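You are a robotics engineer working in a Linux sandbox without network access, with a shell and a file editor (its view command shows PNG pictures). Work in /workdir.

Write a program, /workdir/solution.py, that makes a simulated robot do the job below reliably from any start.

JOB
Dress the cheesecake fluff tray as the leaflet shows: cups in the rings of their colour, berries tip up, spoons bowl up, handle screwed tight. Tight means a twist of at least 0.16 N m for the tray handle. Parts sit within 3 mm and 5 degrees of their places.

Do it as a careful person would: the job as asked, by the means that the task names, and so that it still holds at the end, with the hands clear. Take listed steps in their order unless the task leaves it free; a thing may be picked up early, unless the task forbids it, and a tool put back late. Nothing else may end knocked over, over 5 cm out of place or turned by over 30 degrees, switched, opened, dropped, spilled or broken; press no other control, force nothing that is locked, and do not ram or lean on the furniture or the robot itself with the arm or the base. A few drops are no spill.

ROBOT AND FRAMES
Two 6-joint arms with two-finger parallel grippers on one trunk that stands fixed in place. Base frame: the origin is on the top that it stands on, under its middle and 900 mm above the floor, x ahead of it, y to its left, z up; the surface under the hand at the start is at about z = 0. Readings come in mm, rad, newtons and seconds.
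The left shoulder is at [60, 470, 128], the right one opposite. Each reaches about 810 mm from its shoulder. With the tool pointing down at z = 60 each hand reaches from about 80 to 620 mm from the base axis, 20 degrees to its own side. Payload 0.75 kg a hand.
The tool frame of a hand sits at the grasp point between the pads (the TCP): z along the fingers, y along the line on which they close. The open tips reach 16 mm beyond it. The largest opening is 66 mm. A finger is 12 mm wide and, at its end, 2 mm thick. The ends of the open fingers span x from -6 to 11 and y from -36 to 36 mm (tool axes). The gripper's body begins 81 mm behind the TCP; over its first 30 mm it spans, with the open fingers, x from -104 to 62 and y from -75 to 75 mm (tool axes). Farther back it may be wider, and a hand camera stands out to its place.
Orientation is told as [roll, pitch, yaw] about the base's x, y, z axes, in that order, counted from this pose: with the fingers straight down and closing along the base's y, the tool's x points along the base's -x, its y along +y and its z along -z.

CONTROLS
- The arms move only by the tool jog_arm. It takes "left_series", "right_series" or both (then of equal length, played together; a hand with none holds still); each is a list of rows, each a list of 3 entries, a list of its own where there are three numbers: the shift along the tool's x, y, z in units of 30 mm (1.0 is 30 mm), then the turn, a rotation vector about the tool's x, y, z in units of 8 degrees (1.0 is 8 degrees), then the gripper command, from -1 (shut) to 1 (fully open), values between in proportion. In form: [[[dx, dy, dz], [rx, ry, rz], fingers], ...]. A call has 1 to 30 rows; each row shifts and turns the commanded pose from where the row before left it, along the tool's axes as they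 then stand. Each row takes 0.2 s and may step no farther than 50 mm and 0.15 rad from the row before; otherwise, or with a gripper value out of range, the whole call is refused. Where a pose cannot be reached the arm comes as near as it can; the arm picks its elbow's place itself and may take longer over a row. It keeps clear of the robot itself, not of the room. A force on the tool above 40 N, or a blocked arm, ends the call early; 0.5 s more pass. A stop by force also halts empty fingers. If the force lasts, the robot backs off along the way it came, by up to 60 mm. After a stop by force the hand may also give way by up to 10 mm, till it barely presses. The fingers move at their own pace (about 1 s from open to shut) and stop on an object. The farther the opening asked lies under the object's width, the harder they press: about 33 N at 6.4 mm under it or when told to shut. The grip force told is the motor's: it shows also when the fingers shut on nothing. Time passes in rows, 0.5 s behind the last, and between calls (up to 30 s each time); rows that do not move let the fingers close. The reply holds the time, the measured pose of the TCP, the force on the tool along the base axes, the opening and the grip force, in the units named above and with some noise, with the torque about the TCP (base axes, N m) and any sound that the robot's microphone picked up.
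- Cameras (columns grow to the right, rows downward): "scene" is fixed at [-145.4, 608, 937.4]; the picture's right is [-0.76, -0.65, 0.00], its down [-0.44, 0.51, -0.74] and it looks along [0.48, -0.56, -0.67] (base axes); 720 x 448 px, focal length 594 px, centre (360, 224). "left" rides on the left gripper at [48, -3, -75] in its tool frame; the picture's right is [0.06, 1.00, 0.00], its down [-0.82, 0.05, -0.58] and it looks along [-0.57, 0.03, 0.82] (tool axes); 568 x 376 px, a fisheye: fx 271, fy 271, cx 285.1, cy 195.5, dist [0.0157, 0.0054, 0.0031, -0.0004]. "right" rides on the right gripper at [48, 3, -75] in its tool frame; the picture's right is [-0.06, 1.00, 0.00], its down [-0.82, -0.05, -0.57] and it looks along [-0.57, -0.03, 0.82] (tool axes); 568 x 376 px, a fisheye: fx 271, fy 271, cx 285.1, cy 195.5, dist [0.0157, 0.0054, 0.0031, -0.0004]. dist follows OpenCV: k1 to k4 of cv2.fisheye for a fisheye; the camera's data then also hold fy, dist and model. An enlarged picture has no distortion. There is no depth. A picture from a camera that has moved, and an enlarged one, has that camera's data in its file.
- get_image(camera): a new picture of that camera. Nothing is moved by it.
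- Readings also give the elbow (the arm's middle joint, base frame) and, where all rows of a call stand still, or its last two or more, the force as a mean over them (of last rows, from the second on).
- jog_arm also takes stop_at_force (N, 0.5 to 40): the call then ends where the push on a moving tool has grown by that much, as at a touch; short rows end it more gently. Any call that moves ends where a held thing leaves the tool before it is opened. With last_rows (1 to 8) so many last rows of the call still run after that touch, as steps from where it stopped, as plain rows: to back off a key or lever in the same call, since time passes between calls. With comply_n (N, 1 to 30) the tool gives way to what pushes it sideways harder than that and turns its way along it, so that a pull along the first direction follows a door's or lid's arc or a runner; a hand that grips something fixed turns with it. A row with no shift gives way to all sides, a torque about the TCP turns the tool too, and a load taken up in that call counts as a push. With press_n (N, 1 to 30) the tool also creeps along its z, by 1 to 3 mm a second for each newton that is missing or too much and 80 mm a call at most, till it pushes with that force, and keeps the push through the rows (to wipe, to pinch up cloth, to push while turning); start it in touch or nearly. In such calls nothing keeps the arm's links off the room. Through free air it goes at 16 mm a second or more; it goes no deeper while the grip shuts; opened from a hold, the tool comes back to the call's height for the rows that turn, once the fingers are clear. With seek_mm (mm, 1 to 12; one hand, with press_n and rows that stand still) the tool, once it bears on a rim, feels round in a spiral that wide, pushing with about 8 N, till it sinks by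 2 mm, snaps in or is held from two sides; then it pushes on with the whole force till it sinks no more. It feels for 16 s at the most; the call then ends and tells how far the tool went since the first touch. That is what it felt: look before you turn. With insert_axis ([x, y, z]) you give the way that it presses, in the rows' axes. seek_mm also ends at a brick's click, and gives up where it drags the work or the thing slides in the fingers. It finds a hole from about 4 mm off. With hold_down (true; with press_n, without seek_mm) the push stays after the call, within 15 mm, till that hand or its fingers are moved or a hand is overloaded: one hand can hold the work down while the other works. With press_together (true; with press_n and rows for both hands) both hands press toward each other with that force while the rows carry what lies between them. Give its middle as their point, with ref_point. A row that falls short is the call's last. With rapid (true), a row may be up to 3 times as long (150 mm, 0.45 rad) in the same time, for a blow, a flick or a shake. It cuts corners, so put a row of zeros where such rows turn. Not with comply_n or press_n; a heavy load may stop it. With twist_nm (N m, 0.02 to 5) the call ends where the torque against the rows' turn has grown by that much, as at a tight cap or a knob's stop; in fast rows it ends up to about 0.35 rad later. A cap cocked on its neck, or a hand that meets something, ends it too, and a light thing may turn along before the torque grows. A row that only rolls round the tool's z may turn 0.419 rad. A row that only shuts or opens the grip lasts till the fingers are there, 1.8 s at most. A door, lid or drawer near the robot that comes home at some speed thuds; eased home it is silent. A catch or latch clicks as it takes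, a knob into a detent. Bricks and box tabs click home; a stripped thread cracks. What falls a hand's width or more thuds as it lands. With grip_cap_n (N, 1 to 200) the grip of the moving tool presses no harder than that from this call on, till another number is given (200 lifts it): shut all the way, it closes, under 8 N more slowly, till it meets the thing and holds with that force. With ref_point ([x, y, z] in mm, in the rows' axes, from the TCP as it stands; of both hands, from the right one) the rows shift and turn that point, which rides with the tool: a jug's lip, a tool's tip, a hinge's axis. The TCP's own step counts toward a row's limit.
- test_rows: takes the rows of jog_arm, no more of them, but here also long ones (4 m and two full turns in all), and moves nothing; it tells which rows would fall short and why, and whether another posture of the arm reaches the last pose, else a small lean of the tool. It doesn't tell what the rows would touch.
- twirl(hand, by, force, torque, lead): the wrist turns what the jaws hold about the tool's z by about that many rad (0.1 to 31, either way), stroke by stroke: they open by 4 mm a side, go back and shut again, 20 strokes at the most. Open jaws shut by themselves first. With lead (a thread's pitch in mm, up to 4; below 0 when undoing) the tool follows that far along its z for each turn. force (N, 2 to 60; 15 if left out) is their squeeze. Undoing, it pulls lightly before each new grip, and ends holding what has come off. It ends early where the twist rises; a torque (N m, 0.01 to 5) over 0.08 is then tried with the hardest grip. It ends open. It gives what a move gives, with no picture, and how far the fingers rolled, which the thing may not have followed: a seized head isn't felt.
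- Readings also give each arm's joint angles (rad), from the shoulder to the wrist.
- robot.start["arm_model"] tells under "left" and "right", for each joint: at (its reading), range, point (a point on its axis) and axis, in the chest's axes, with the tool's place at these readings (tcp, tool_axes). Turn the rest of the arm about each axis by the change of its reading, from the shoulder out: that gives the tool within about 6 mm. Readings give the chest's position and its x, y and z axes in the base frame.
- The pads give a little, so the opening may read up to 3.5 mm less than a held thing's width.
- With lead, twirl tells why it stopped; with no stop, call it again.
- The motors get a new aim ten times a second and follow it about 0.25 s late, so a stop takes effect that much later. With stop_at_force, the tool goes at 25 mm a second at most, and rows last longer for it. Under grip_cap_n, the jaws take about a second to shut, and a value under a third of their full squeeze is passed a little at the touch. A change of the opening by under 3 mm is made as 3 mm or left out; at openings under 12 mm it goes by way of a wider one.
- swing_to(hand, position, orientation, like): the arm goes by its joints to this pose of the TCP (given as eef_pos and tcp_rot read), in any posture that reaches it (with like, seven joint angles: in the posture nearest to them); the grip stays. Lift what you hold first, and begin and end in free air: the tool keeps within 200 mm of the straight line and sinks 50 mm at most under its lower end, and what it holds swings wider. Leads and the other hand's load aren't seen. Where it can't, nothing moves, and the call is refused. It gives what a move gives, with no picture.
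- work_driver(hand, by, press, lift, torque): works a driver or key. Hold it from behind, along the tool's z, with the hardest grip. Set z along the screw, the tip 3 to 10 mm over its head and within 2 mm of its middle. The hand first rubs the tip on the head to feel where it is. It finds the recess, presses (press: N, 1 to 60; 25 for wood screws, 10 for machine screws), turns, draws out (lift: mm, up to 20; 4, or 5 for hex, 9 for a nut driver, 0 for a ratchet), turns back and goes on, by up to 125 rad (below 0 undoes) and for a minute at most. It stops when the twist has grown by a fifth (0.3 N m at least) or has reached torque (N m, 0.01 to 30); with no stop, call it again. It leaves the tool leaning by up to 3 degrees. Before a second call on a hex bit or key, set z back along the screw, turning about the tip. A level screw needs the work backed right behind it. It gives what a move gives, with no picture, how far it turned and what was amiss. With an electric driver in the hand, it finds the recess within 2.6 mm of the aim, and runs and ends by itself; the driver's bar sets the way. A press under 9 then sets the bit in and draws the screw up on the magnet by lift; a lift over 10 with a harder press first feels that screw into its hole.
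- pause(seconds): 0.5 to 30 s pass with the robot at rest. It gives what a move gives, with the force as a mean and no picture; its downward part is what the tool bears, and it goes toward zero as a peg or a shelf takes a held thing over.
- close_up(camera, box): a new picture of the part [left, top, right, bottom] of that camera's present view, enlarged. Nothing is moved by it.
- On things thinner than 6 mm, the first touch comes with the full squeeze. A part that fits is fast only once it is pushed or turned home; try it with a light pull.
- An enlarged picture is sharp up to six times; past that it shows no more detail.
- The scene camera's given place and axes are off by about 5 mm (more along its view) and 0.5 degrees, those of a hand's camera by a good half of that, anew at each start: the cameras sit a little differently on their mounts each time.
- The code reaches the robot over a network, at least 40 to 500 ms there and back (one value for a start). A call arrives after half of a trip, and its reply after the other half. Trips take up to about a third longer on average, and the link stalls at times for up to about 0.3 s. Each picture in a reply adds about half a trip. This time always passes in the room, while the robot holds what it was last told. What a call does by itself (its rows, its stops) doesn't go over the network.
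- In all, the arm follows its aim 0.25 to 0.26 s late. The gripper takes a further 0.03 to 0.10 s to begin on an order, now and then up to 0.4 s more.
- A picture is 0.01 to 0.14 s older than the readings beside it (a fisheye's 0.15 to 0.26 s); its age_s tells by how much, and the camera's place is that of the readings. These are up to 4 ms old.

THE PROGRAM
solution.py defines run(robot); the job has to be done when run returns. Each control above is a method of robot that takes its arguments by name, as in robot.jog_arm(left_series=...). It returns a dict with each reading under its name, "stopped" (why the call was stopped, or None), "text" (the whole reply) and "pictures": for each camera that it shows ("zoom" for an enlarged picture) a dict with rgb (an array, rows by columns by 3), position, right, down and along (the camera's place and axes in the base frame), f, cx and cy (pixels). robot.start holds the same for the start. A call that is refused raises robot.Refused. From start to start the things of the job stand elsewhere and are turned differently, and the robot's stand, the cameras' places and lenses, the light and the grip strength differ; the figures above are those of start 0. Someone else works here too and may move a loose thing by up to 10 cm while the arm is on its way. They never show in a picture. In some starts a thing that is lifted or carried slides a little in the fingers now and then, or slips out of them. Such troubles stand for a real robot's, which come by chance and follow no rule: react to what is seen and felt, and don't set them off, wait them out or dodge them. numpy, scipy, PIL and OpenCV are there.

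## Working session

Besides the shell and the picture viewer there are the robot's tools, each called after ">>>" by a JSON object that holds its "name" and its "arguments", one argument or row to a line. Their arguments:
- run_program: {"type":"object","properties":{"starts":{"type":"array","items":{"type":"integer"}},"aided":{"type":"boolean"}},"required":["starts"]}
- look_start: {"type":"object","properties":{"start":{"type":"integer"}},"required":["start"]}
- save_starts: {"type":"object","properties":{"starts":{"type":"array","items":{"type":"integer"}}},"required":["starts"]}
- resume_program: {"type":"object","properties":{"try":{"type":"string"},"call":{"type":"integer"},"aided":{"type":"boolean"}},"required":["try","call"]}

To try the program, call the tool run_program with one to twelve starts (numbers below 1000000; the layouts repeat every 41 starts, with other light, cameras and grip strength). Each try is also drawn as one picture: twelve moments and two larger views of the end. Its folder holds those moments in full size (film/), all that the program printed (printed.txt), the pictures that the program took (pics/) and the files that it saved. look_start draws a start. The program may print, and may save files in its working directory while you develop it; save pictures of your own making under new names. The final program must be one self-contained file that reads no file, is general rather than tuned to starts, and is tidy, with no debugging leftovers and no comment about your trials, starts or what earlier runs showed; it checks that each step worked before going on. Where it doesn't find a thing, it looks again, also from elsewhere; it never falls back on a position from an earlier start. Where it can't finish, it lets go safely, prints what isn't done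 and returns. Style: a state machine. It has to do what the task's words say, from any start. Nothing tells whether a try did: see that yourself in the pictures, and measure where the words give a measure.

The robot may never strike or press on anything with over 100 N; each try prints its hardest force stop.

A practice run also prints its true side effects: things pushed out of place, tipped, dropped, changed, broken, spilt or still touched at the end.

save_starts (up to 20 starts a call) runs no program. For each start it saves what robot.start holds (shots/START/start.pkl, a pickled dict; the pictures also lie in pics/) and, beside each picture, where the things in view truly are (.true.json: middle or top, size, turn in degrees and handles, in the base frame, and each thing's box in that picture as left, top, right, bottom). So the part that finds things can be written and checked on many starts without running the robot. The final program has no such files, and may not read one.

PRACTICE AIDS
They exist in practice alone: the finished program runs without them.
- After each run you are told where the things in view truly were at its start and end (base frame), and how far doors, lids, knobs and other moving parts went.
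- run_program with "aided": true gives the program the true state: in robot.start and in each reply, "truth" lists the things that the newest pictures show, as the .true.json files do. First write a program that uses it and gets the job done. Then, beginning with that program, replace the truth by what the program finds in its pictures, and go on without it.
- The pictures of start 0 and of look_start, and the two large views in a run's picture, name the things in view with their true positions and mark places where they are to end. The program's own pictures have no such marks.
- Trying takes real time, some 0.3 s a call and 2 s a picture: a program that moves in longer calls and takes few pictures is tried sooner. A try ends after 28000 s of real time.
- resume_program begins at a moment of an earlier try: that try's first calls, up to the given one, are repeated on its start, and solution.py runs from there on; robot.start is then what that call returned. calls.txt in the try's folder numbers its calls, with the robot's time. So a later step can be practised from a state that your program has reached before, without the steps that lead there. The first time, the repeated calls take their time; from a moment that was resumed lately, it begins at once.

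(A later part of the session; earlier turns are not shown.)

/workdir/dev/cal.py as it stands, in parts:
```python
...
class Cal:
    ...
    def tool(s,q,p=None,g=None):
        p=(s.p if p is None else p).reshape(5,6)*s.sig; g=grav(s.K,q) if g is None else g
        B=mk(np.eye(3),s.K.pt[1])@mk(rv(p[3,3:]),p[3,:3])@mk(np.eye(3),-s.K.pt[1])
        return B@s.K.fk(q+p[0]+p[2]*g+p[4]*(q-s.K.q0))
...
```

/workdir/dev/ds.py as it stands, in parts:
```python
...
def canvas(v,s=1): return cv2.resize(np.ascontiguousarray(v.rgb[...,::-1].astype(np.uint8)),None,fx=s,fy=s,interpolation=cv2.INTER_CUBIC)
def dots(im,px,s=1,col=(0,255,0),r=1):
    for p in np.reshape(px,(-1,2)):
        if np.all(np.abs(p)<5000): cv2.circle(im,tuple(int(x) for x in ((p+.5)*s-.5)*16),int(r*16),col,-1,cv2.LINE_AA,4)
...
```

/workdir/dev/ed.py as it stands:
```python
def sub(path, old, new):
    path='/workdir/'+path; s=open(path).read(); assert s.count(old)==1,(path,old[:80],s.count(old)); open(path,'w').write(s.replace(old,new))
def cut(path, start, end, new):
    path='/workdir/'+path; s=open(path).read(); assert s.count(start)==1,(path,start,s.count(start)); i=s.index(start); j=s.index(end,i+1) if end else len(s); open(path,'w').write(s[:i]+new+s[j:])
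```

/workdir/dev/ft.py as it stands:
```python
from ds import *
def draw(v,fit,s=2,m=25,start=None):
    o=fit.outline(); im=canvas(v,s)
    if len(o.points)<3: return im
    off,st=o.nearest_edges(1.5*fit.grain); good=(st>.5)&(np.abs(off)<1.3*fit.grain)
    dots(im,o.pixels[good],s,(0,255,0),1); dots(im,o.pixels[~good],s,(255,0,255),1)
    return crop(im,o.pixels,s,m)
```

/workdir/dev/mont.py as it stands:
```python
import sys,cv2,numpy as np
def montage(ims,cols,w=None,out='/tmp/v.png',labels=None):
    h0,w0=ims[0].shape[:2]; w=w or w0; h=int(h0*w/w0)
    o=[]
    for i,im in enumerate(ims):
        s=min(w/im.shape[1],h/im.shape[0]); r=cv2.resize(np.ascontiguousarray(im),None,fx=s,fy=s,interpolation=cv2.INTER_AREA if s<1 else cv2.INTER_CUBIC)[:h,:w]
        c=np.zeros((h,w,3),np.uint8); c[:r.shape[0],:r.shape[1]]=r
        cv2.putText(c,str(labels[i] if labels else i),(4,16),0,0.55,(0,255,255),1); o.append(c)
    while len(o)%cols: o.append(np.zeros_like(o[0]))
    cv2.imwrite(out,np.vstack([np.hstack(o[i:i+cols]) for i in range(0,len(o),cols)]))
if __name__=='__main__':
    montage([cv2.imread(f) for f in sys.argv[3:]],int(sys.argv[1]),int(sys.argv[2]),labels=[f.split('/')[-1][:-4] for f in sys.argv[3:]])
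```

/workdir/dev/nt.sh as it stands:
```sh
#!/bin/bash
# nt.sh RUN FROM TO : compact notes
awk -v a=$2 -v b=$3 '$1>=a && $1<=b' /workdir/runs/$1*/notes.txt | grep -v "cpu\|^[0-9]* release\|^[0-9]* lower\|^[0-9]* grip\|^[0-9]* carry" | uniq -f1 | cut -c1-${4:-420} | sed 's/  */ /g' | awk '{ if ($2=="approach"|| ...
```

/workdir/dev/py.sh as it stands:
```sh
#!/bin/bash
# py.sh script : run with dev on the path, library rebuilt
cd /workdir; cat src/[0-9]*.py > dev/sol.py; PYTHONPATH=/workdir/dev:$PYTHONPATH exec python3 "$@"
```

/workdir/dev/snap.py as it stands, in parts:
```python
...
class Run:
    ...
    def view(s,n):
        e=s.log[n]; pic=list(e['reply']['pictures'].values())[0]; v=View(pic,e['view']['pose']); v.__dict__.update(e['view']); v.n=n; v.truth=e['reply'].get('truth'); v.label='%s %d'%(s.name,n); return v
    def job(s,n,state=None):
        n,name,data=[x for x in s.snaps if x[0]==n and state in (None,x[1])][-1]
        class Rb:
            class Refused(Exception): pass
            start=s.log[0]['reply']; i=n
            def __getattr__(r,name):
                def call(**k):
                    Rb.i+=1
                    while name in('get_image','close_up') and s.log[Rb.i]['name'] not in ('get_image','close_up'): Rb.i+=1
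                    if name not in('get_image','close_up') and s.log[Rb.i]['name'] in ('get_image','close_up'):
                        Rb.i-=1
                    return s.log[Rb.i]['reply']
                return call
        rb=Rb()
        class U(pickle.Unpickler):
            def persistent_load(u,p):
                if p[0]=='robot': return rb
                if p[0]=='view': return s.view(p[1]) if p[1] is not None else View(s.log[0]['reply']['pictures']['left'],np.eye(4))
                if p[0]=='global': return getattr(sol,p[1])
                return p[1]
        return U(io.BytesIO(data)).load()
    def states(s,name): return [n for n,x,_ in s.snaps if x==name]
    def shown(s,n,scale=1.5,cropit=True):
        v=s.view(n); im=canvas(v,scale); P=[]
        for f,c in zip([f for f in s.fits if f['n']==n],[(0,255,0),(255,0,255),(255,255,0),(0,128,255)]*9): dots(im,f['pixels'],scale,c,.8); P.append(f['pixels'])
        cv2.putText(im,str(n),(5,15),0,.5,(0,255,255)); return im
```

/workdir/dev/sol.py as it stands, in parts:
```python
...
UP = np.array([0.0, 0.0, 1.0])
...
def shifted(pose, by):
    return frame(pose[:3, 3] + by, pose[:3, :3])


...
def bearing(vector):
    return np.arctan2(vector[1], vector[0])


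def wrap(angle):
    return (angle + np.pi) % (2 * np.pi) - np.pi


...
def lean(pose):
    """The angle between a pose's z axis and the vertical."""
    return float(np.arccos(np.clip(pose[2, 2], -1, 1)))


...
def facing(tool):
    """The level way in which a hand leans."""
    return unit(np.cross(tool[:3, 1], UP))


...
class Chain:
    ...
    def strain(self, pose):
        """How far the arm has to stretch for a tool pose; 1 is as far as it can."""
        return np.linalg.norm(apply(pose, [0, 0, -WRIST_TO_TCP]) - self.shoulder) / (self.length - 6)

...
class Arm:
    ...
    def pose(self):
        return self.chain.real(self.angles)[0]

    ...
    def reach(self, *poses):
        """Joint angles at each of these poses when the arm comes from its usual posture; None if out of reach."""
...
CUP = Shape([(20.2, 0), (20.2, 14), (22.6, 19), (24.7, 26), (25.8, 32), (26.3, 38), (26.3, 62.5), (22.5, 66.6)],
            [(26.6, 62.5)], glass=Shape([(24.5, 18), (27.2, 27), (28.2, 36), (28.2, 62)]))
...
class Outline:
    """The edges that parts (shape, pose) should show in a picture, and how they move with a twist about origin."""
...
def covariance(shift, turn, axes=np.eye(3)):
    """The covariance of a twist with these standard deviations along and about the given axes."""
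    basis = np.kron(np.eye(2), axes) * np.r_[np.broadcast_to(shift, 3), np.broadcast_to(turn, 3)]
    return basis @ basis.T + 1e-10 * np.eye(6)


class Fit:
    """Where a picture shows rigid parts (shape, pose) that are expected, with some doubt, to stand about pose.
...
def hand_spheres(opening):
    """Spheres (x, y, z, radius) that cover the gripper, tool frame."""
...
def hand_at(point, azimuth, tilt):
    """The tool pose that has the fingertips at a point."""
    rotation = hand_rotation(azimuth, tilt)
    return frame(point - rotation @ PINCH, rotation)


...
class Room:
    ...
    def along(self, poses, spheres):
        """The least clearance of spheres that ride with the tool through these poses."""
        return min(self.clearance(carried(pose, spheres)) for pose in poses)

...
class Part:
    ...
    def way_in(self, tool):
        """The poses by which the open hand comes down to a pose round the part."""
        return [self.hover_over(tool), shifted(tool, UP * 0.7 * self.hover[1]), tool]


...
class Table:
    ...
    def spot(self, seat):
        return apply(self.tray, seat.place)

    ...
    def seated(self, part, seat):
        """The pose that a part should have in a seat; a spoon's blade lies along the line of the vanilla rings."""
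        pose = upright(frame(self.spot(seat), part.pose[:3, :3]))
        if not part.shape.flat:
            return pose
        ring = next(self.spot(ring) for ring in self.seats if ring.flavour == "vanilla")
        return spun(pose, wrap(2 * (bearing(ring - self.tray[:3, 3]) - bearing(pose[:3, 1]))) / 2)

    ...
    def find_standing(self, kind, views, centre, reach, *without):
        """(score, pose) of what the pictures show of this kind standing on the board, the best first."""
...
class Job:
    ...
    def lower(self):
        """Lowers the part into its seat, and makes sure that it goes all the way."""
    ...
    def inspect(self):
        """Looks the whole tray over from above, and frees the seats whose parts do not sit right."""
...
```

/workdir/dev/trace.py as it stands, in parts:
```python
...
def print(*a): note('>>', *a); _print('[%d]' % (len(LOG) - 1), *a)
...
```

```bash
cd /workdir && cat > /tmp/a.py <<'E'
from snap import *
r=Run('022_start3')
print([(n,x) for n,x,_ in r.snaps if 279<n<301][:14])
for n,st in((285,'carry'),(350,'approach')):
    j=[x for x in r.snaps if x[0]==n and x[1]==st]
    job=r.job(n,st); p=job.part; arm=p.arm
    print(n,st,job.seat.place,job.table.spot(job.seat),'tray',job.table.tray[:3,3],np.degrees(bearing(job.table.tray[:3,0])), 'shoulder',arm.chain.shoulder, arm.chain.errors[:6]*57,arm.chain.errors[6:12]*[1,1,1,57,57,57])
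    for rank,tilt in enumerate(p.tilts):
      for az in p.azimuths:
        g=hand_at(UP*p.pinch,az,np.radians(tilt)); goal=job.table.seated(p,job.seat); tool=goal@g
        room=job.room(arm,p); way=[shifted(tool,UP*p.over)]+p.way_in(tool)
        askew=abs(wrap(bearing(facing(tool)) - bearing(tool[:3, 3] - arm.chain.shoulder)))
        if askew<1.9: print(tilt,np.degrees(az),'askew %.2f'%askew,'gap %.1f'%room.along(way,hand_spheres(30)),[round(arm.chain.strain(w),3) for w in way],arm.reach(*way) is not None)
E
bash dev/py.sh /tmp/a.py
```

```text
[(280, 'approach'), (282, 'grip'), (285, 'carry'), (285, 'recover'), (286, 'carry'), (286, 'recover'), (287, 'carry'), (287, 'recover'), (288, 'carry'), (288, 'recover'), (289, 'carry'), (289, 'recover'), (290, 'carry'), (290, 'recover')]
285 carry [90.1 52.   0.5] [367.   83.8  82.5] tray [316.3  -7.   82. ] 30.854019913176238 shoulder [  60.  -470.   128.5] [ 0.   0.5  0.8 -1.  -0.4  1. ] [-0.   0.   0.5 -0.3 -0.4  1.2]
48 90.0 askew 0.53 gap 4.8 [np.float64(0.909), np.float64(0.852), np.float64(0.89), np.float64(0.883)] True
53 90.0 askew 0.53 gap 4.5 [np.float64(0.886), np.float64(0.829), np.float64(0.868), np.float64(0.861)] True
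43 90.0 askew 0.53 gap 4.9 [np.float64(0.934), np.float64(0.875), np.float64(0.914), np.float64(0.906)] True
57 90.0 askew 0.53 gap 3.8 [np.float64(0.868), np.float64(0.813), np.float64(0.851), np.float64(0.844)] True
350 approach [80.   0.  51.5] [385.   34.  133.5] tray [316.3  -7.   82. ] 30.854019913176238 shoulder [  60.  -470.   128.5] [ 0.   0.5  0.8 -1.  -0.4  1. ] [-0.   0.   0.5 -0.3 -0.4  1.2]
38 0.0 askew 1.01 gap 2.7 [np.float64(0.971), np.float64(0.983), np.float64(0.976), np.float64(0.956)] True
38 10.0 askew 0.83 gap 2.9 [np.float64(0.94), np.float64(0.951), np.float64(0.945), np.float64(0.924)] True
38 20.0 askew 0.65 gap 2.9 [np.float64(0.913), np.float64(0.924), np.float64(0.918), np.float64(0.897)] True
38 29.999999999999996 askew 0.48 gap 2.9 [np.float64(0.891), np.float64(0.902), np.float64(0.896), np.float64(0.874)] True
38 40.0 askew 0.30 gap 2.9 [np.float64(0.875), np.float64(0.885), np.float64(0.88), np.float64(0.858)] True
38 50.0 askew 0.13 gap 2.9 [np.float64(0.866), np.float64(0.876), np.float64(0.871), np.float64(0.849)] True
38 59.99999999999999 askew 0.05 gap 2.9 [np.float64(0.864), np.float64(0.874), np.float64(0.87), np.float64(0.847)] True
38 70.0 askew 0.23 gap 2.9 [np.float64(0.87), np.float64(0.88), np.float64(0.876), np.float64(0.853)] True
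38 80.0 askew 0.40 gap 2.9 [np.float64(0.883), np.float64(0.894), np.float64(0.889), np.float64(0.867)] True
38 90.0 askew 0.58 gap 2.9 [np.float64(0.903), np.float64(0.913), np.float64(0.908), np.float64(0.886)] True
38 100.0 askew 0.75 gap 2.9 [np.float64(0.928), np.float64(0.939), np.float64(0.933), np.float64(0.912)] True
38 110.0 askew 0.93 gap 2.9 [np.float64(0.957), np.float64(0.969), np.float64(0.962), np.float64(0.942)] True
38 119.99999999999999 askew 1.10 gap 2.9 [np.float64(0.989), np.float64(1.002), np.float64(0.994), np.float64(0.974)] False
38 130.0 askew 1.28 gap 2.9 [np.float64(1.024), np.float64(1.037), np.float64(1.028), np.float64(1.009)] False
38 140.0 askew 1.45 gap 2.9 [np.float64(1.059), np.float64(1.072), np.float64(1.063), np.float64(1.045)] False
38 150.0 askew 1.63 gap 2.9 [np.float64(1.093), np.float64(1.107), np.float64(1.097), np.float64(1.08)] False
38 160.0 askew 1.80 gap 2.9 [np.float64(1.126), np.float64(1.141), np.float64(1.131), np.float64(1.113)] False
38 310.0 askew 1.88 gap -7.5 [np.float64(1.14), np.float64(1.155), np.float64(1.144), np.float64(1.127)] False
38 320.0 askew 1.70 gap -7.7 [np.float64(1.108), np.float64(1.122), np.float64(1.112), np.float64(1.095)] False
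38 330.0 askew 1.53 gap -6.1 [np.float64(1.074), np.float64(1.088), np.float64(1.078), np.float64(1.06)] False
38 340.0 askew 1.36 gap -7.3 [np.float64(1.039), np.float64(1.052), np.float64(1.043), np.float64(1.025)] False
38 350.0 askew 1.18 gap -2.1 [np.float64(1.004), np.float64(1.017), np.float64(1.009), np.float64(0.989)] False
44 0.0 askew 1.01 gap 2.6 [np.float64(0.953), np.float64(0.964), np.float64(0.957), np.float64(0.939)] True
44 10.0 askew 0.83 gap 2.6 [np.float64(0.917), np.float64(0.928), np.float64(0.922), np.float64(0.902)] True
44 20.0 askew 0.66 gap 2.6 [np.float64(0.886), np.float64(0.896), np.float64(0.891), np.float64(0.87)] True
44 29.999999999999996 askew 0.48 gap 2.6 [np.float64(0.86), np.float64(0.87), np.float64(0.865), np.float64(0.844)] True
44 40.0 askew 0.30 gap 2.6 [np.float64(0.841), np.float64(0.851), np.float64(0.846), np.float64(0.825)] True
44 50.0 askew 0.13 gap 2.6 [np.float64(0.831), np.float64(0.84), np.float64(0.836), np.float64(0.814)] True
44 59.99999999999999 askew 0.05 gap 2.6 [np.float64(0.829), np.float64(0.838), np.float64(0.834), np.float64(0.812)] True
44 70.0 askew 0.23 gap 2.6 [np.float64(0.836), np.float64(0.845), np.float64(0.841), np.float64(0.819)] True
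44 80.0 askew 0.40 gap 2.6 [np.float64(0.851), np.float64(0.861), np.float64(0.856), np.float64(0.835)] True
44 90.0 askew 0.58 gap 2.6 [np.float64(0.874), np.float64(0.884), np.float64(0.879), np.float64(0.858)] True
44 100.0 askew 0.75 gap 2.6 [np.float64(0.903), np.float64(0.914), np.float64(0.908), np.float64(0.888)] True
44 110.0 askew 0.93 gap 2.6 [np.float64(0.937), np.float64(0.948), np.float64(0.942), np.float64(0.922)] True
44 119.99999999999999 askew 1.11 gap 2.6 [np.float64(0.974), np.float64(0.986), np.float64(0.979), np.float64(0.96)] True
44 130.0 askew 1.28 gap 2.6 [np.float64(1.014), np.float64(1.026), np.float64(1.018), np.float64(1.0)] False
44 140.0 askew 1.46 gap 2.6 [np.float64(1.054), np.float64(1.067), np.float64(1.058), np.float64(1.041)] False
44 150.0 askew 1.63 gap 2.6 [np.float64(1.093), np.float64(1.106), np.float64(1.097), np.float64(1.08)] False
44 160.0 askew 1.80 gap 2.6 [np.float64(1.13), np.float64(1.145), np.float64(1.134), np.float64(1.118)] False
44 310.0 askew 1.88 gap -7.8 [np.float64(1.146), np.float64(1.16), np.float64(1.15), np.float64(1.134)] False
44 320.0 askew 1.71 gap -5.9 [np.float64(1.11), np.float64(1.123), np.float64(1.113), np.float64(1.097)] False
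44 330.0 askew 1.53 gap -5.9 [np.float64(1.071), np.float64(1.084), np.float64(1.075), np.float64(1.058)] False
44 340.0 askew 1.36 gap -7.8 [np.float64(1.031), np.float64(1.044), np.float64(1.035), np.float64(1.018)] False
44 350.0 askew 1.18 gap -2.6 [np.float64(0.991), np.float64(1.003), np.float64(0.996), np.float64(0.977)] False
32 0.0 askew 1.00 gap 1.5 [np.float64(0.989), np.float64(1.002), np.float64(0.994), np.float64(0.974)] False
32 10.0 askew 0.83 gap 3.2 [np.float64(0.964), np.float64(0.975), np.float64(0.969), np.float64(0.947)] True
32 20.0 askew 0.65 gap 3.2 [np.float64(0.941), np.float64(0.952), np.float64(0.946), np.float64(0.925)] True
32 29.999999999999996 askew 0.48 gap 3.2 [np.float64(0.923), np.float64(0.934), np.float64(0.928), np.float64(0.906)] True
32 40.0 askew 0.30 gap 3.2 [np.float64(0.91), np.float64(0.92), np.float64(0.915), np.float64(0.893)] True
32 50.0 askew 0.13 gap 3.2 [np.float64(0.902), np.float64(0.913), np.float64(0.908), np.float64(0.885)] True
32 59.99999999999999 askew 0.05 gap 3.2 [np.float64(0.901), np.float64(0.911), np.float64(0.907), np.float64(0.884)] True
32 70.0 askew 0.23 gap 3.2 [np.float64(0.906), np.float64(0.916), np.float64(0.911), np.float64(0.889)] True
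32 80.0 askew 0.40 gap 3.2 [np.float64(0.917), np.float64(0.927), np.float64(0.922), np.float64(0.899)] True
32 90.0 askew 0.58 gap 3.2 [np.float64(0.933), np.float64(0.944), np.float64(0.938), np.float64(0.916)] True
32 100.0 askew 0.75 gap 3.2 [np.float64(0.953), np.float64(0.965), np.float64(0.959), np.float64(0.937)] True
32 110.0 askew 0.93 gap 3.2 [np.float64(0.978), np.float64(0.99), np.float64(0.983), np.float64(0.962)] True
32 119.99999999999999 askew 1.10 gap 3.2 [np.float64(1.005), np.float64(1.018), np.float64(1.01), np.float64(0.989)] False
32 130.0 askew 1.28 gap 3.2 [np.float64(1.034), np.float64(1.047), np.float64(1.039), np.float64(1.019)] False
32 140.0 askew 1.45 gap 3.2 [np.float64(1.064), np.float64(1.078), np.float64(1.068), np.float64(1.049)] False
32 150.0 askew 1.63 gap 3.2 [np.float64(1.093), np.float64(1.108), np.float64(1.098), np.float64(1.079)] False
32 160.0 askew 1.80 gap 3.2 [np.float64(1.122), np.float64(1.137), np.float64(1.126), np.float64(1.108)] False
32 310.0 askew 1.88 gap -3.2 [np.float64(1.134), np.float64(1.149), np.float64(1.138), np.float64(1.12)] False
32 320.0 askew 1.70 gap -3.2 [np.float64(1.106), np.float64(1.121), np.float64(1.11), np.float64(1.092)] False
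32 330.0 askew 1.53 gap -5.0 [np.float64(1.077), np.float64(1.091), np.float64(1.081), np.float64(1.062)] False
32 340.0 askew 1.35 gap -6.3 [np.float64(1.047), np.float64(1.061), np.float64(1.052), np.float64(1.032)] False
32 350.0 askew 1.18 gap -2.3 [np.float64(1.018), np.float64(1.031), np.float64(1.022), np.float64(1.002)] False
50 0.0 askew 1.01 gap 2.4 [np.float64(0.936), np.float64(0.947), np.float64(0.94), np.float64(0.923)] True
50 10.0 askew 0.83 gap 2.4 [np.float64(0.896), np.float64(0.906), np.float64(0.9), np.float64(0.882)] True
50 20.0 askew 0.66 gap 2.4 [np.float64(0.86), np.float64(0.87), np.float64(0.865), np.float64(0.845)] True
50 29.999999999999996 askew 0.48 gap 2.4 [np.float64(0.831), np.float64(0.84), np.float64(0.835), np.float64(0.815)] True
50 40.0 askew 0.30 gap 2.4 [np.float64(0.809), np.float64(0.818), np.float64(0.814), np.float64(0.793)] True
50 50.0 askew 0.13 gap 2.4 [np.float64(0.797), np.float64(0.806), np.float64(0.802), np.float64(0.781)] True
50 59.99999999999999 askew 0.05 gap 2.4 [np.float64(0.794), np.float64(0.803), np.float64(0.799), np.float64(0.779)] True
50 70.0 askew 0.23 gap 2.4 [np.float64(0.802), np.float64(0.811), np.float64(0.807), np.float64(0.787)] True
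50 80.0 askew 0.40 gap 2.4 [np.float64(0.82), np.float64(0.829), np.float64(0.825), np.float64(0.805)] True
50 90.0 askew 0.58 gap 2.4 [np.float64(0.846), np.float64(0.856), np.float64(0.851), np.float64(0.831)] True
50 100.0 askew 0.76 gap 2.4 [np.float64(0.879), np.float64(0.889), np.float64(0.884), np.float64(0.865)] True
50 110.0 askew 0.93 gap 2.4 [np.float64(0.918), np.float64(0.929), np.float64(0.922), np.float64(0.904)] True
50 119.99999999999999 askew 1.11 gap 2.4 [np.float64(0.96), np.float64(0.971), np.float64(0.964), np.float64(0.947)] True
50 130.0 askew 1.28 gap 2.4 [np.float64(1.004), np.float64(1.016), np.float64(1.008), np.float64(0.992)] False
50 140.0 askew 1.46 gap 2.4 [np.float64(1.049), np.float64(1.061), np.float64(1.052), np.float64(1.037)] False
50 150.0 askew 1.63 gap 2.4 [np.float64(1.092), np.float64(1.105), np.float64(1.096), np.float64(1.081)] False
50 160.0 askew 1.81 gap 2.4 [np.float64(1.134), np.float64(1.147), np.float64(1.137), np.float64(1.123)] False
50 310.0 askew 1.88 gap -6.3 [np.float64(1.151), np.float64(1.165), np.float64(1.154), np.float64(1.14)] False
50 320.0 askew 1.71 gap -8.8 [np.float64(1.111), np.float64(1.124), np.float64(1.114), np.float64(1.099)] False
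50 330.0 askew 1.53 gap -5.1 [np.float64(1.068), np.float64(1.08), np.float64(1.071), np.float64(1.056)] False
50 340.0 askew 1.36 gap -6.5 [np.float64(1.023), np.float64(1.035), np.float64(1.027), np.float64(1.011)] False
50 350.0 askew 1.18 gap -1.4 [np.float64(0.979), np.float64(0.99), np.float64(0.983), np.float64(0.966)] False
```

```bash
cd /workdir && PYTHONPATH=dev python3 - <<'E'
from ed import *
sub('dev/snap.py',"def job(s,n,state=None):","def job(s,n,state=None,k=-1):")
sub('dev/snap.py',"state in (None,x[1])][-1]","state in (None,x[1])][k]")
E
cat > /tmp/a.py <<'E'
from snap import *
r=Run('022_start3')
job=r.job(350,'approach',0); p=job.part; arm=p.arm
print(job.seat.place,job.table.spot(job.seat),[(q.name[:2],q.pose[:3,3].round().tolist(),round(np.degrees(lean(q.pose))),q.lost) for q in job.table.parts if q.name=='spoon'])
for rank,tilt in enumerate(p.tilts):
  for az in p.azimuths:
    g=hand_at(UP*p.pinch,az,np.radians(tilt))
    for nm,base in(('put',job.table.seated(p,job.seat)),('take',p.pose)):
        tool=base@g
        room=job.room(arm,p); way=[shifted(tool,UP*p.over)]+p.way_in(tool)
        askew=abs(wrap(bearing(facing(tool)) - bearing(tool[:3, 3] - arm.chain.shoulder)))
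        if askew<1.9: print(nm,tilt,np.degrees(az),'askew %.2f'%askew,'gap %.1f'%room.along(way,hand_spheres(30)),np.array([arm.chain.strain(w)*100 for w in way]),arm.reach(*way) is not None)
E
bash dev/py.sh /tmp/a.py; cat runs/022_start3/printed.txt | tail -3 | cut -c1-600
```

```text
[  0.  104.    0.5] [263.   82.2  82.5] [('sp', [431.0, -258.0, 64.0], 0, False), ('sp', [431.0, -292.0, 64.0], 0, False), ('sp', [427.0, -326.0, 192.0], 0, True), ('sp', [367.0, 84.0, 83.0], 0, np.False_), ('sp', [429.0, -190.0, 64.0], 0, False), ('sp', [430.0, -224.0, 64.0], 0, False)]
put 48 90.0 askew 0.37 gap 5.3 [82.1 75.7 80.  79.2] True
take 48 90.0 askew 1.11 gap -33.7 [68.8 66.7 66.5 65.7] True
put 53 90.0 askew 0.37 gap 4.5 [79.5 73.2 77.5 76.7] True
take 53 90.0 askew 1.11 gap -37.1 [67.6 65.8 65.5 64.7] True
put 43 90.0 askew 0.37 gap 5.5 [84.8 78.3 82.6 81.8] True
take 43 90.0 askew 1.10 gap -36.2 [70.1 67.6 67.7 66.7] True
put 57 90.0 askew 0.37 gap 3.8 [77.6 71.3 75.6 74.9] True
take 57 90.0 askew 1.11 gap -26.8 [66.7 65.1 64.7 64. ] True
[506] The berry does not sit right: 2.2 mm and 0.1 degrees off.
[631] Not done: spoon, spoon, spoon, spoon, spoon, spoon, berry.
[631] wall 1343 cpu 91 {'start': (1, 0), 'jog_arm': (513, 1101), 'get_image': (49, 59), 'close_up': (69, 84)}
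```

```bash
cd /workdir && grep -l "left the tool" runs/*/printed.txt runs/*/calls.txt 2>/dev/null; grep -h "left the tool" runs/*/printed.txt | cut -c1-150; ls runs/022_start3 runs/022_start3/film | tr '\n' ' '; bash dev/nt.sh 022_start4 425 470 | cut -c1-500 | head -12
```

```text
runs/019_start4/printed.txt
runs/020_start3/printed.txt
runs/020_start4/printed.txt
runs/022_start3/printed.txt
runs/022_start4/printed.txt
  [64] STOPPED stopped in row 14 (left hand): the held thing left the tool; the commanded pose is now the measured one
  [271] STOPPED stopped in row 7 (right hand): the held thing left the tool; the commanded pose is now the measured one
  [223] STOPPED stopped in row 5 (right hand): the held thing left the tool; the commanded pose is now the measured one
[361] In carry: the right arm was stopped in row 16 (right hand): the held thing left the tool; the commanded pose is now the measured one.
[440] In grip: the right arm was stopped in row 5 (right hand): the held thing left the tool; the commanded pose is now the measured one.
runs/022_start3: calls.txt film film.png log.pkl notes.txt pics printed.txt solution.py  runs/022_start3/film: 00_0s.png 01_38s.png 02_79s.png 03_145s.png 04_204s.png 05_282s.png 06_349s.png 07_482s.png 08_660s.png 09_815s.png 10_954s.png 11_1108s.png  |425f1 .80/.83 [.6 .3 1.4 0. 0 0. ] |425f10 .55/.11 [.4 -.7 .5 -.3 -.2 .2] |427f1 .67/.47 [.1 0. -.9 0. 0 0 ] |427f10 .56/.09 [.5 -.8 .1 -.2 -.2 .2] | miss [-.7 .2 .6 0. .2 0 ] [1.5, -.1, 3.1]
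433 check  |434f10 .54/.11 [.4 -.2 .3 -.1 -.2 .1] |434f1 .83/.72 [-2.3 -.8 .1 0 -.2 0 ] | >> The berry does not sit right: 2.4 mm and .2 degrees off. | b [229.7 -39.6 149.7] true ([253, -47, 150], 27, 0)
434 approach berry [229.8 -39.6 133.6] @880 |437f10 .56/.11 [.5 -.1 .1 -.2 -.3 .1] |437f1 .84/.70 [-.1 -.5 0. 0 -.1 0. ] | b [23.2 -4.2 149.9] true ([253, -47, 150], 27, 0) | >> In grip: the right arm was stopped in row 5 (right hand): the held thing left the tool; the commanded pose is now the measured one.
440 recover 
442 search [23.2 -41.5 155.9]  | b [23.2 -41.4 172.1] true None
448 approach berry [331.5 -193.1 64. ] @907 |451f1 .92/1.00 [.1 .3 .2 0 0 0. ] | b [331.7 -192.8 8.3] true ([345, -210, 81], -90, 0) | width 25.0 5.6 tilt 37.95 | >> In carry: no clear way for the right hand.
455 recover  | >> In carry: no clear way for the right hand.
462 recover 
464 search [332. -192.5 171.2]  | b [333.4 -193.3 8.1] true ([347, -211, 81], -82, 0)
470 inspect 
```

```bash
cd /workdir && for r in 019_start4 020_start3 020_start4; do echo == $r; grep -B4 -A3 "left the tool" runs/$r/printed.txt | cut -c1-170; done; grep -n "" runs/022_start3/calls.txt | sed -n '355,363p' | cut -c1-200;  cat runs/020_start*/printed.txt | grep -ci "slid\|slip"
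```

```text
== 019_start4
right 0.91 0.86 0.86 0.88 0.89 0.92 0.83 0.87 0.84 0.94 True [1.  0.5 1.1 0.8 0.8 0.6 1.2 1.1 0.9 1.2]
skip over 400 240
left 0.83 0.73 0.80 0.57 0.81 none 0.80 0.81 0.75 0.89 True [0.6 0.8 0.7 0.6 0.8 0.9 1.3 0.8 0.4]
skip over 400 240
  [64] STOPPED stopped in row 14 (left hand): the held thing left the tool; the commanded pose is now the measured one
== 020_start3
r 10 True 1.3 l 10 True 1.4 cup 0 SLID 54 [-0.17  0.32 -5.36] 2
berry 0 SLID 209 [ 1.02 -1.84 -3.1 ] 1
berry 2 SLID 236 [-0.35  0.   -2.68] 1
  [271] STOPPED stopped in row 7 (right hand): the held thing left the tool; the commanded pose is now the measured one
berry 5 TROUBLE 271 stopped in row 7 (right hand): the held  hand [ 287.8  -301.25  194.23]
   lies None
== 020_start4
r 10 True 1.0 l 9 True 1.5 cup 0 SLID 48 [-0.91  1.72 -7.34] 2
berry 1 SLID 201 [  25.91 -240.29  -76.87] 0
berry 2 SLID 214 [ -48.07 -302.81  -44.82] 0
  [223] STOPPED stopped in row 5 (right hand): the held thing left the tool; the commanded pose is now the measured one
berry 3 TROUBLE 223 stopped in row 5 (right hand): the held  hand [ 283.62 -269.84  217.81]
   lies None
berry 4 SLID 239 [  90.32 -283.68  -46.04] 0
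355:355 578.1 s jog_arm
356:356 579.2 s jog_arm
357:357 580.3 s jog_arm
358:358 581.4 s jog_arm
359:359 584.0 s jog_arm
360:360 585.5 s jog_arm
361:361 590.7 s jog_arm
362:362 592.6 s jog_arm
363:363 594.8 s jog_arm
8
```

```bash
cd /workdir && cat > /tmp/a.py <<'E'
from snap import *
ims=[]
for name,rng in(('022_start3',(361,366)),('022_start4',(440,449))):
    r=Run(name)
    ns=[n for n in range(*rng) if 'view' in r.log[n]]
    print(name,ns)
    for n in ns[:3]:
        v=r.view(n); ims.append(cv2.resize(canvas(v,1),(448,int(448*v.rgb.shape[0]/v.rgb.shape[1]))))
        print([(t['centre'],t['tilt']) for t in v.truth if 'berry' in t['name']])
import glob
for name in('022_start3','022_start4'): ims.append(cv2.resize(cv2.imread(sorted(glob.glob('runs/%s/film/*'%name))[-1]),None,fx=.62,fy=.62))
import inspect; print(inspect.getsource(montage)); print(inspect.getsource(canvas))
E
bash dev/py.sh /tmp/a.py
```

```text
022_start3 [365]
[([255.0, 29.0, 107.0], 0), ([395.0, -51.0, 107.0], 0), ([345.0, -211.0, 81.0], 0), ([345.0, -272.0, 81.0], 0), ([345.0, -333.0, 81.0], 0)]
022_start4 [444, 446, 448]
[([255.0, 31.0, 107.0], 0), ([395.0, -50.0, 107.0], 0), ([345.0, -210.0, 81.0], 0), ([260.0, -60.0, 150.0], 63), ([256.0, 30.0, 150.0], 0)]
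[([255.0, 31.0, 107.0], 0), ([395.0, -50.0, 107.0], 0), ([345.0, -210.0, 81.0], 0), ([260.0, -60.0, 150.0], 63), ([256.0, 30.0, 150.0], 0)]
[([255.0, 31.0, 107.0], 0), ([395.0, -50.0, 107.0], 0), ([345.0, -210.0, 81.0], 0), ([260.0, -60.0, 150.0], 63), ([256.0, 30.0, 150.0], 0)]
def montage(ims,cols,w=None,out='/tmp/v.png',labels=None):
    h0,w0=ims[0].shape[:2]; w=w or w0; h=int(h0*w/w0)
    o=[]
    for i,im in enumerate(ims):
        s=min(w/im.shape[1],h/im.shape[0]); r=cv2.resize(np.ascontiguousarray(im),None,fx=s,fy=s,interpolation=cv2.INTER_AREA if s<1 else cv2.INTER_CUBIC)[:h,:w]
        c=np.zeros((h,w,3),np.uint8); c[:r.shape[0],:r.shape[1]]=r
        cv2.putText(c,str(labels[i] if labels else i),(4,16),0,0.55,(0,255,255),1); o.append(c)
    while len(o)%cols: o.append(np.zeros_like(o[0]))
    cv2.imwrite(out,np.vstack([np.hstack(o[i:i+cols]) for i in range(0,len(o),cols)]))

def canvas(v,s=1): return cv2.resize(np.ascontiguousarray(v.rgb[...,::-1].astype(np.uint8)),None,fx=s,fy=s,interpolation=cv2.INTER_CUBIC)
```

```bash
cd /workdir && cat > /tmp/a.py <<'E'
import re
for s in (1,3,4):
    out=[];name='';first=False
    for l in open('runs/022_start%d/notes.txt'%s):
        w=l.split()
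        if w[1]=='approach': name=w[2][:2]
        if w[1]=='width': wd=w[2:4]
        if w[1]=='carry': first=True
        if w[1]=='fit' and first:
            v=[float(x) for x in l[l.index('[')+1:l.index(']')].split()]; first=False
            out.append('%s%s:%.1f/%.0f(%s,%s)'%(name,w[0],v[2],max(abs(v[3]),abs(v[4])),*wd))
    print(s,' '.join(out))
E
python3 /tmp/a.py; cat > /tmp/b.py <<'E'
from snap import *
for name,a,b in(('022_start3',354,363),('022_start4',437,442)):
    r=Run(name)
    for n in range(a,b):
        e=r.log[n]; R=e['reply']
        print(n,e['name'],len(e['args'].get('right_series',[])),e['args'].get('grip_cap_n'),np.array(R['right_eef_pos']),R['right_width'],R['right_grip_force'],R['time'],R.get('sound') or '',[x for x in R['text'].split('\n') if 'sound' in x.lower() or 'thud' in x])
E
bash dev/py.sh /tmp/b.py
```

```text
1 cu63:0.3/0(54.5,32.8) cu86:1.0/0(54.8,32.9) cu107:2.3/0(55.1,32.7) cu129:-1.2/1(54.8,32.7) cu148:0.8/0(55.1,32.8) cu164:-0.0/0(54.8,32.5) sp181:-2.4/1(1.4,33.2) sp204:-2.0/1(1.4,32.8) sp228:-0.1/0(1.4,33.1) sp247:-1.1/1(1.6,33.2) sp272:2.2/0(1.4,33.8) sp290:-1.0/1(1.6,33.0) sp310:-1.8/1(1.6,32.5) sp335:-1.6/0(1.4,32.9) sp355:0.3/0(1.4,33.0) be382:-1.8/0(26.2,5.2) be403:0.0/0(27.5,3.9) be426:0.3/0(24.6,4.8) be442:-1.1/0(25.7,4.8) be464:-1.6/0(25.1,4.9) be488:0.2/0(24.3,5.5) be494:-0.2/0(24.3,5.5) be520:-1.6/0(26.7,5.4) be539:-1.0/0(25.9,6.3) be556:-1.4/0(25.4,4.8) be578:-0.8/0(25.7,4.2) ha604:-0.0/1(28.1,32.9)
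3 cu67:0.4/0(54.9,32.9) cu82:0.9/0(54.6,32.5) cu101:2.0/0(54.9,32.8) cu118:-0.8/0(54.7,33.1) cu139:1.2/0(54.9,33.2) cu166:-0.2/1(55.1,32.9) sp192:-0.3/0(1.4,32.8) sp200:0.4/0(1.4,32.8) sp211:0.8/0(1.4,32.8) sp235:2.7/0(1.4,33.1) sp261:2.9/0(1.4,32.9) sp302:0.4/0(1.4,33.1) sp312:2.1/0(1.4,33.0) sp331:2.4/0(1.4,33.4) be368:0.1/0(26.3,6.1) be376:-0.8/0(25.4,4.3) be400:0.4/0(26.0,3.3) be428:-0.4/0(25.9,6.1) be450:0.0/0(26.3,5.7) be473:-1.0/0(25.3,4.6) be496:1.0/0(25.6,5.8) be515:0.8/0(25.9,6.2) ha537:0.9/0(28.3,33.1)
4 cu64:2.1/1(55.2,22.3) cu81:1.3/0(54.5,22.7) cu97:-0.9/0(54.5,23.0) cu121:1.2/0(55.2,22.8) cu141:-0.2/0(55.2,22.7) sp163:1.6/1(1.5,22.8) sp184:1.7/0(1.6,23.6) sp208:3.1/0(1.6,23.2) sp226:0.6/0(1.6,23.1) sp244:0.8/0(1.6,23.0) sp264:0.5/0(1.6,23.1) sp287:1.7/0(1.6,23.5) be309:-1.4/0(25.6,5.9) be329:-0.8/0(25.3,4.9) be347:0.2/0(25.3,5.7) be367:-0.5/0(24.9,4.9) be389:0.1/0(25.9,5.7) be407:-0.0/0(26.7,4.4) be425:1.4/0(25.7,5.3) be472:0.0/0(25.0,5.6) be488:0.3/0(24.6,4.6) be518:0.5/0(25.5,5.0) be537:1.0/0(25.4,4.1) be556:0.5/0(25.3,5.4) be574:0.2/0(24.8,3.9) be596:0.5/0(24.3,4.9) be616:1.6/0(23.2,3.8) be633:0.5/0(24.4,4.1) ha653:0.1/1(28.7,23.0)
354 jog_arm 7 None [ 287.5 -339.    92.7] 42.4 0.0 577.0  []
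355 jog_arm 2 None [ 287.  -339.1   95. ] 42.4 0.1 578.1  []
356 jog_arm 2 None [ 288.4 -339.9   93.8] 42.4 0.1 579.2  []
357 jog_arm 2 None [ 286.1 -339.8   93.3] 42.4 0.1 580.3  []
358 jog_arm 2 None [ 287.9 -341.    94.1] 42.4 0.1 581.4  []
359 jog_arm 3 6.3 [ 288.7 -340.7   94.6] 26.2 5.3 584.0  []
360 jog_arm 4 None [ 288.1 -341.2  114.9] 26.3 6.1 585.5  []
361 jog_arm 22 None [365.3 -68.9 198.2] 0.0 0.1 590.7  []
362 jog_arm 3 200 [365.6 -69.2 198.1] 37.0 0.0 592.6  []Traceback (most recent call last):
  File "/tmp/b.py", line 6, in <module>
    print(n,e['name'],len(e['args'].get('right_series',[])),e['args'].get('grip_cap_n'),np.array(R['right_eef_pos']),R['right_width'],R['right_grip_force'],R['time'],R.get('sound') or '',[x for x in R['text'].split('\n') if 'sound' in x.lower() or 'thud' in x])
                                                                                                 ~^^^^^^^^^^^^^^^^^
KeyError: 'right_eef_pos'
```

```bash
cd /workdir && cat > /tmp/a.py <<'E'
from snap import *
r=Run('022_start3')
for n in range(361,632):
    e=r.log[n]
    for t in (e['reply'].get('truth') or []) if 'view' in e else []:
        if t['tilt']>20 and not(n%5): print(n,t['name'],t['centre'],t['tilt'],t['yaw'])
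ims=[cv2.imread('runs/022_start3/film/'+f)[60:380,150:600] for f in('08_660s.png','11_1108s.png')]
print(cv2.imread('runs/022_start3/film/08_660s.png').shape)
montage(ims,2,w=675)
E
bash dev/py.sh /tmp/a.py | head -12; grep -n "grip_cap\|set_opening(0\|force" runs/020_start3/solution.py | head
```

```text
(400, 640, 3)
520:    def set_opening(self, opening, force=200):
523:        return self._jog(rows, grip_cap_n=force)
894:        L.set_opening(0, force=200)
921:        R.set_opening(0)
947:        R.set_opening(0, force=5)
967:        R.set_opening(0, force=200)
```

View /tmp/v.png

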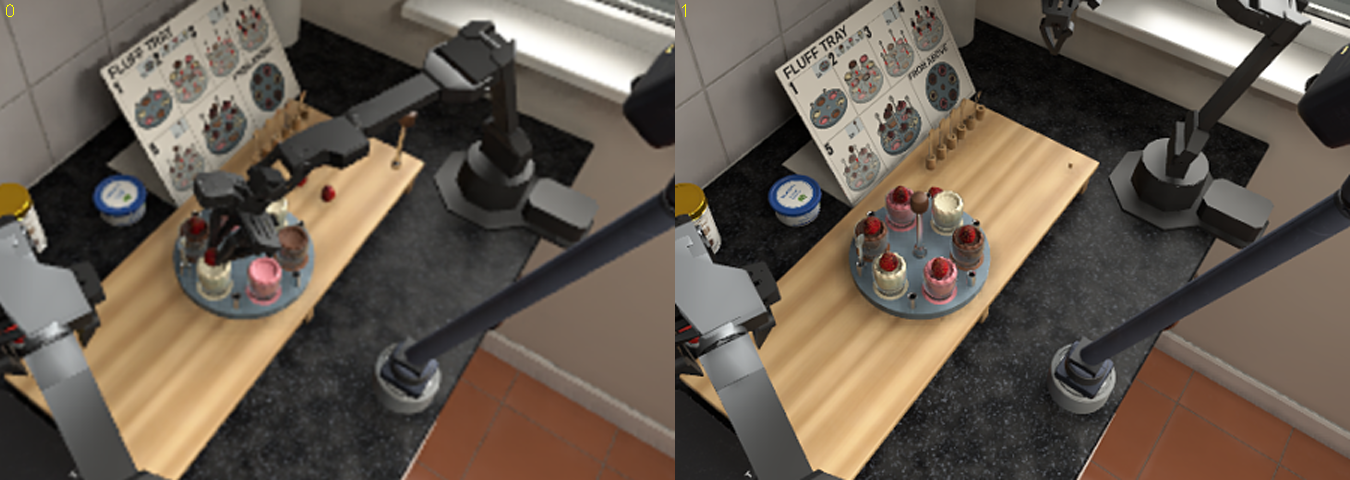

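```bash
cd /workdir && cat > /tmp/a.py <<'E'
from snap import *
r=Run('022_start4')
ns=[n for n in range(1,58) if 'view' in r.log[n]]
print([(n,r.log[n]['view']['side'][0],r.log[n]['name'][0]) for n in ns])
L=[n for n in ns if r.log[n]['view']['side']=='left'][-3:]; R=[n for n in ns if r.log[n]['view']['side']=='right' and r.log[n]['name']=='get_image'][-3:]
for n in L+R: print(n,r.view(n).eye)
montage([canvas(r.view(n)) for n in L+R],3,w=480,labels=L+R)
E
bash dev/py.sh /tmp/a.py
```

```text
[(3, 'r', 'g'), (5, 'r', 'g'), (7, 'r', 'g'), (9, 'r', 'g'), (11, 'r', 'g'), (13, 'r', 'g'), (15, 'r', 'g'), (17, 'r', 'g'), (19, 'r', 'g'), (21, 'r', 'g'), (23, 'r', 'g'), (25, 'r', 'g'), (27, 'r', 'g'), (29, 'r', 'g'), (32, 'l', 'g'), (34, 'l', 'g'), (36, 'l', 'g'), (38, 'l', 'g'), (40, 'l', 'g'), (42, 'l', 'g'), (44, 'l', 'g'), (46, 'l', 'g'), (48, 'l', 'g'), (50, 'l', 'g'), (53, 'r', 'c'), (55, 'r', 'c')]
46 [195.5 172.3 316.6]
48 [228.3 243.2 406.4]
50 [228.2 332.8 405.6]
25 [ 229.8 -233.7  401.3]
27 [ 340.7 -324.9  400.9]
29 [ 230.6 -324.1  401.2]
```

View /tmp/v.png

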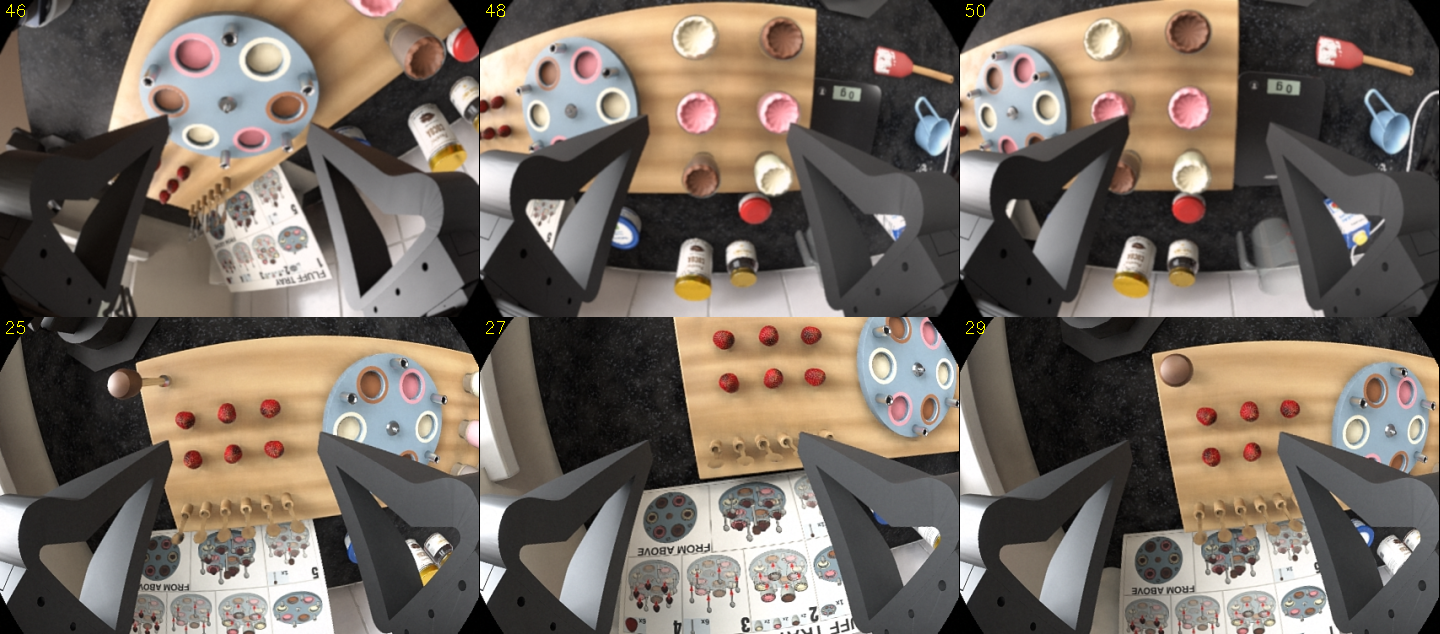

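```bash
cd /workdir && grep -m1 " tray " runs/022_start4/notes.txt | cut -c1-600; cat > /tmp/a.py <<'E'
from snap import *
r=Run('022_start4')
n=r.states('approach')[0]; job=r.job(n,'approach',0); T=job.table; T.parts=[]; T.stands=[]
views=[r.view(48),r.view(50)]
t=time.time()
res=T.find_standing(Cup,views,T.tray[:3,3]+[0,290,0],(180,180)); print(time.time()-t)
ims=[canvas(v,1.3) for v in views]
for s,p in res:
    print('%.2f'%s,p[:3,3],[ '%.2f/%.2f'%(f.score,f.shown) for f in [Fit(v,[(CUP,p)],p,covariance(2,.005)) for v in views]])
    for v,im in zip(views,ims):
        if s>.3: dots(im,Outline(v,[(CUP,p)],p[:3,3]).pixels,1.3,(0,255,0) if s>.43 else (255,0,0),.8)
montage(ims,2)
print(job.arms[1].chain.errors*np.r_[[57]*6,1,1,1,57,57,57,1,1,1,57,57,57,[57]*6])
E
bash dev/py.sh /tmp/a.py
```

```text
55    tray [298.3   5.9  82. ] ['cocoa', 'vanilla', 'strawberry', 'cocoa', 'vanilla', 'strawberry'] cuS(285,326,0) cuV(189,318,0) cuS(292,221,0) cuV(381,333,0) cuC(438,322,0) cuC(389,227,0) be(340,-316,0) be(270,-197,0) be(331,-193,0) be(278,-320,0) be(274,-259,0) be(335,-255,0) ha(217,-345,0) sp(427,-239,0) sp(432,-307,1) sp(429,-273,1) sp(434,-341,3) sp(424,-204,1) sp(421,-171,0)
3.3689780235290527
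0.69 [285.  326.1  63.7] ['0.73/0.87', '0.66/1.00']
0.68 [189.7 318.4  63.9] ['0.63/1.00', '0.74/1.00']
0.66 [292.7 221.4  63.9] ['0.67/1.00', '0.65/0.62']
0.58 [381.9 333.7  63.9] ['0.65/1.00', '0.51/1.00']
0.55 [438.7 322.7  63.5] ['0.59/1.00', '0.58/1.00']
0.55 [389.3 227.3  64.1] ['0.52/1.00', '0.62/0.56']
0.50 [198.1 214.7  63.8] ['0.50/1.00', '0.51/1.00']
[ -0.1   0.2  -0.   -0.4  -0.9   1.8 -65.1  -3.5  -0.4   0.5  -0.    3.7   1.8   0.7  -4.    0.   -0.1  -0.    0.   -0.1  -0.1  -0.3   0.   -0. ]
```

View /tmp/v.png

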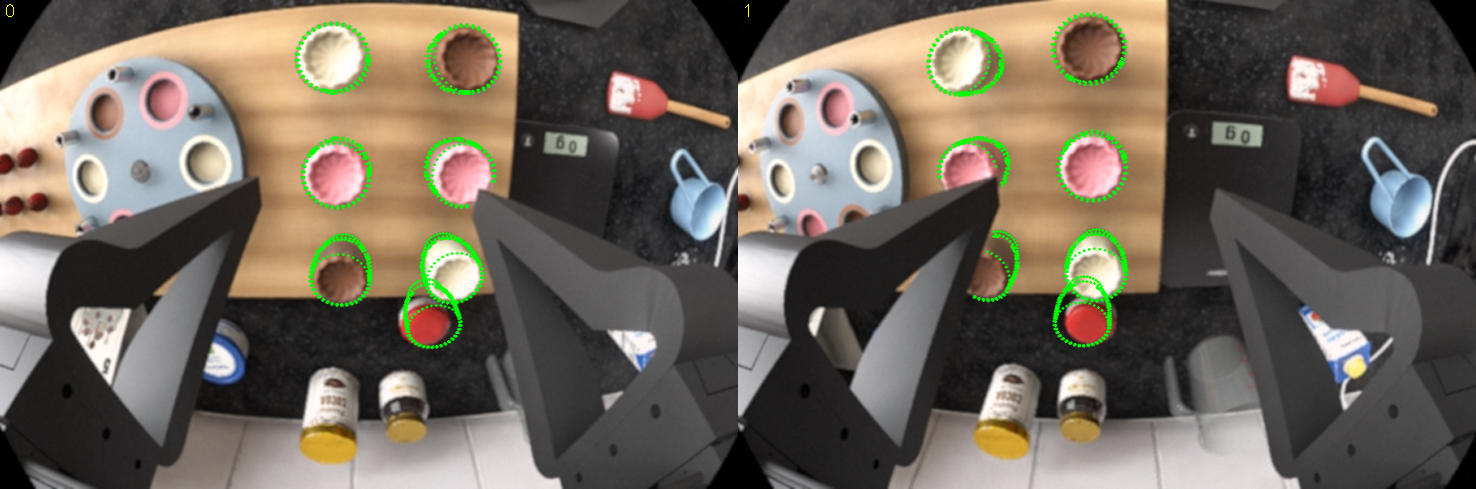

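```bash
cd /workdir && cat > /tmp/a.py <<'E'
from snap import *
r=Run('022_start3')
montage([r.shown(n,1.2) for n in (194,241,335)],3,w=500)
print(r.view(194).rgb.shape, r.log[194]['args'], r.view(194).focal)
E
bash dev/py.sh /tmp/a.py
```

```text
(568, 568, 3) {'camera': 'right', 'box': [88, 0, 462, 374]} 276.0
```

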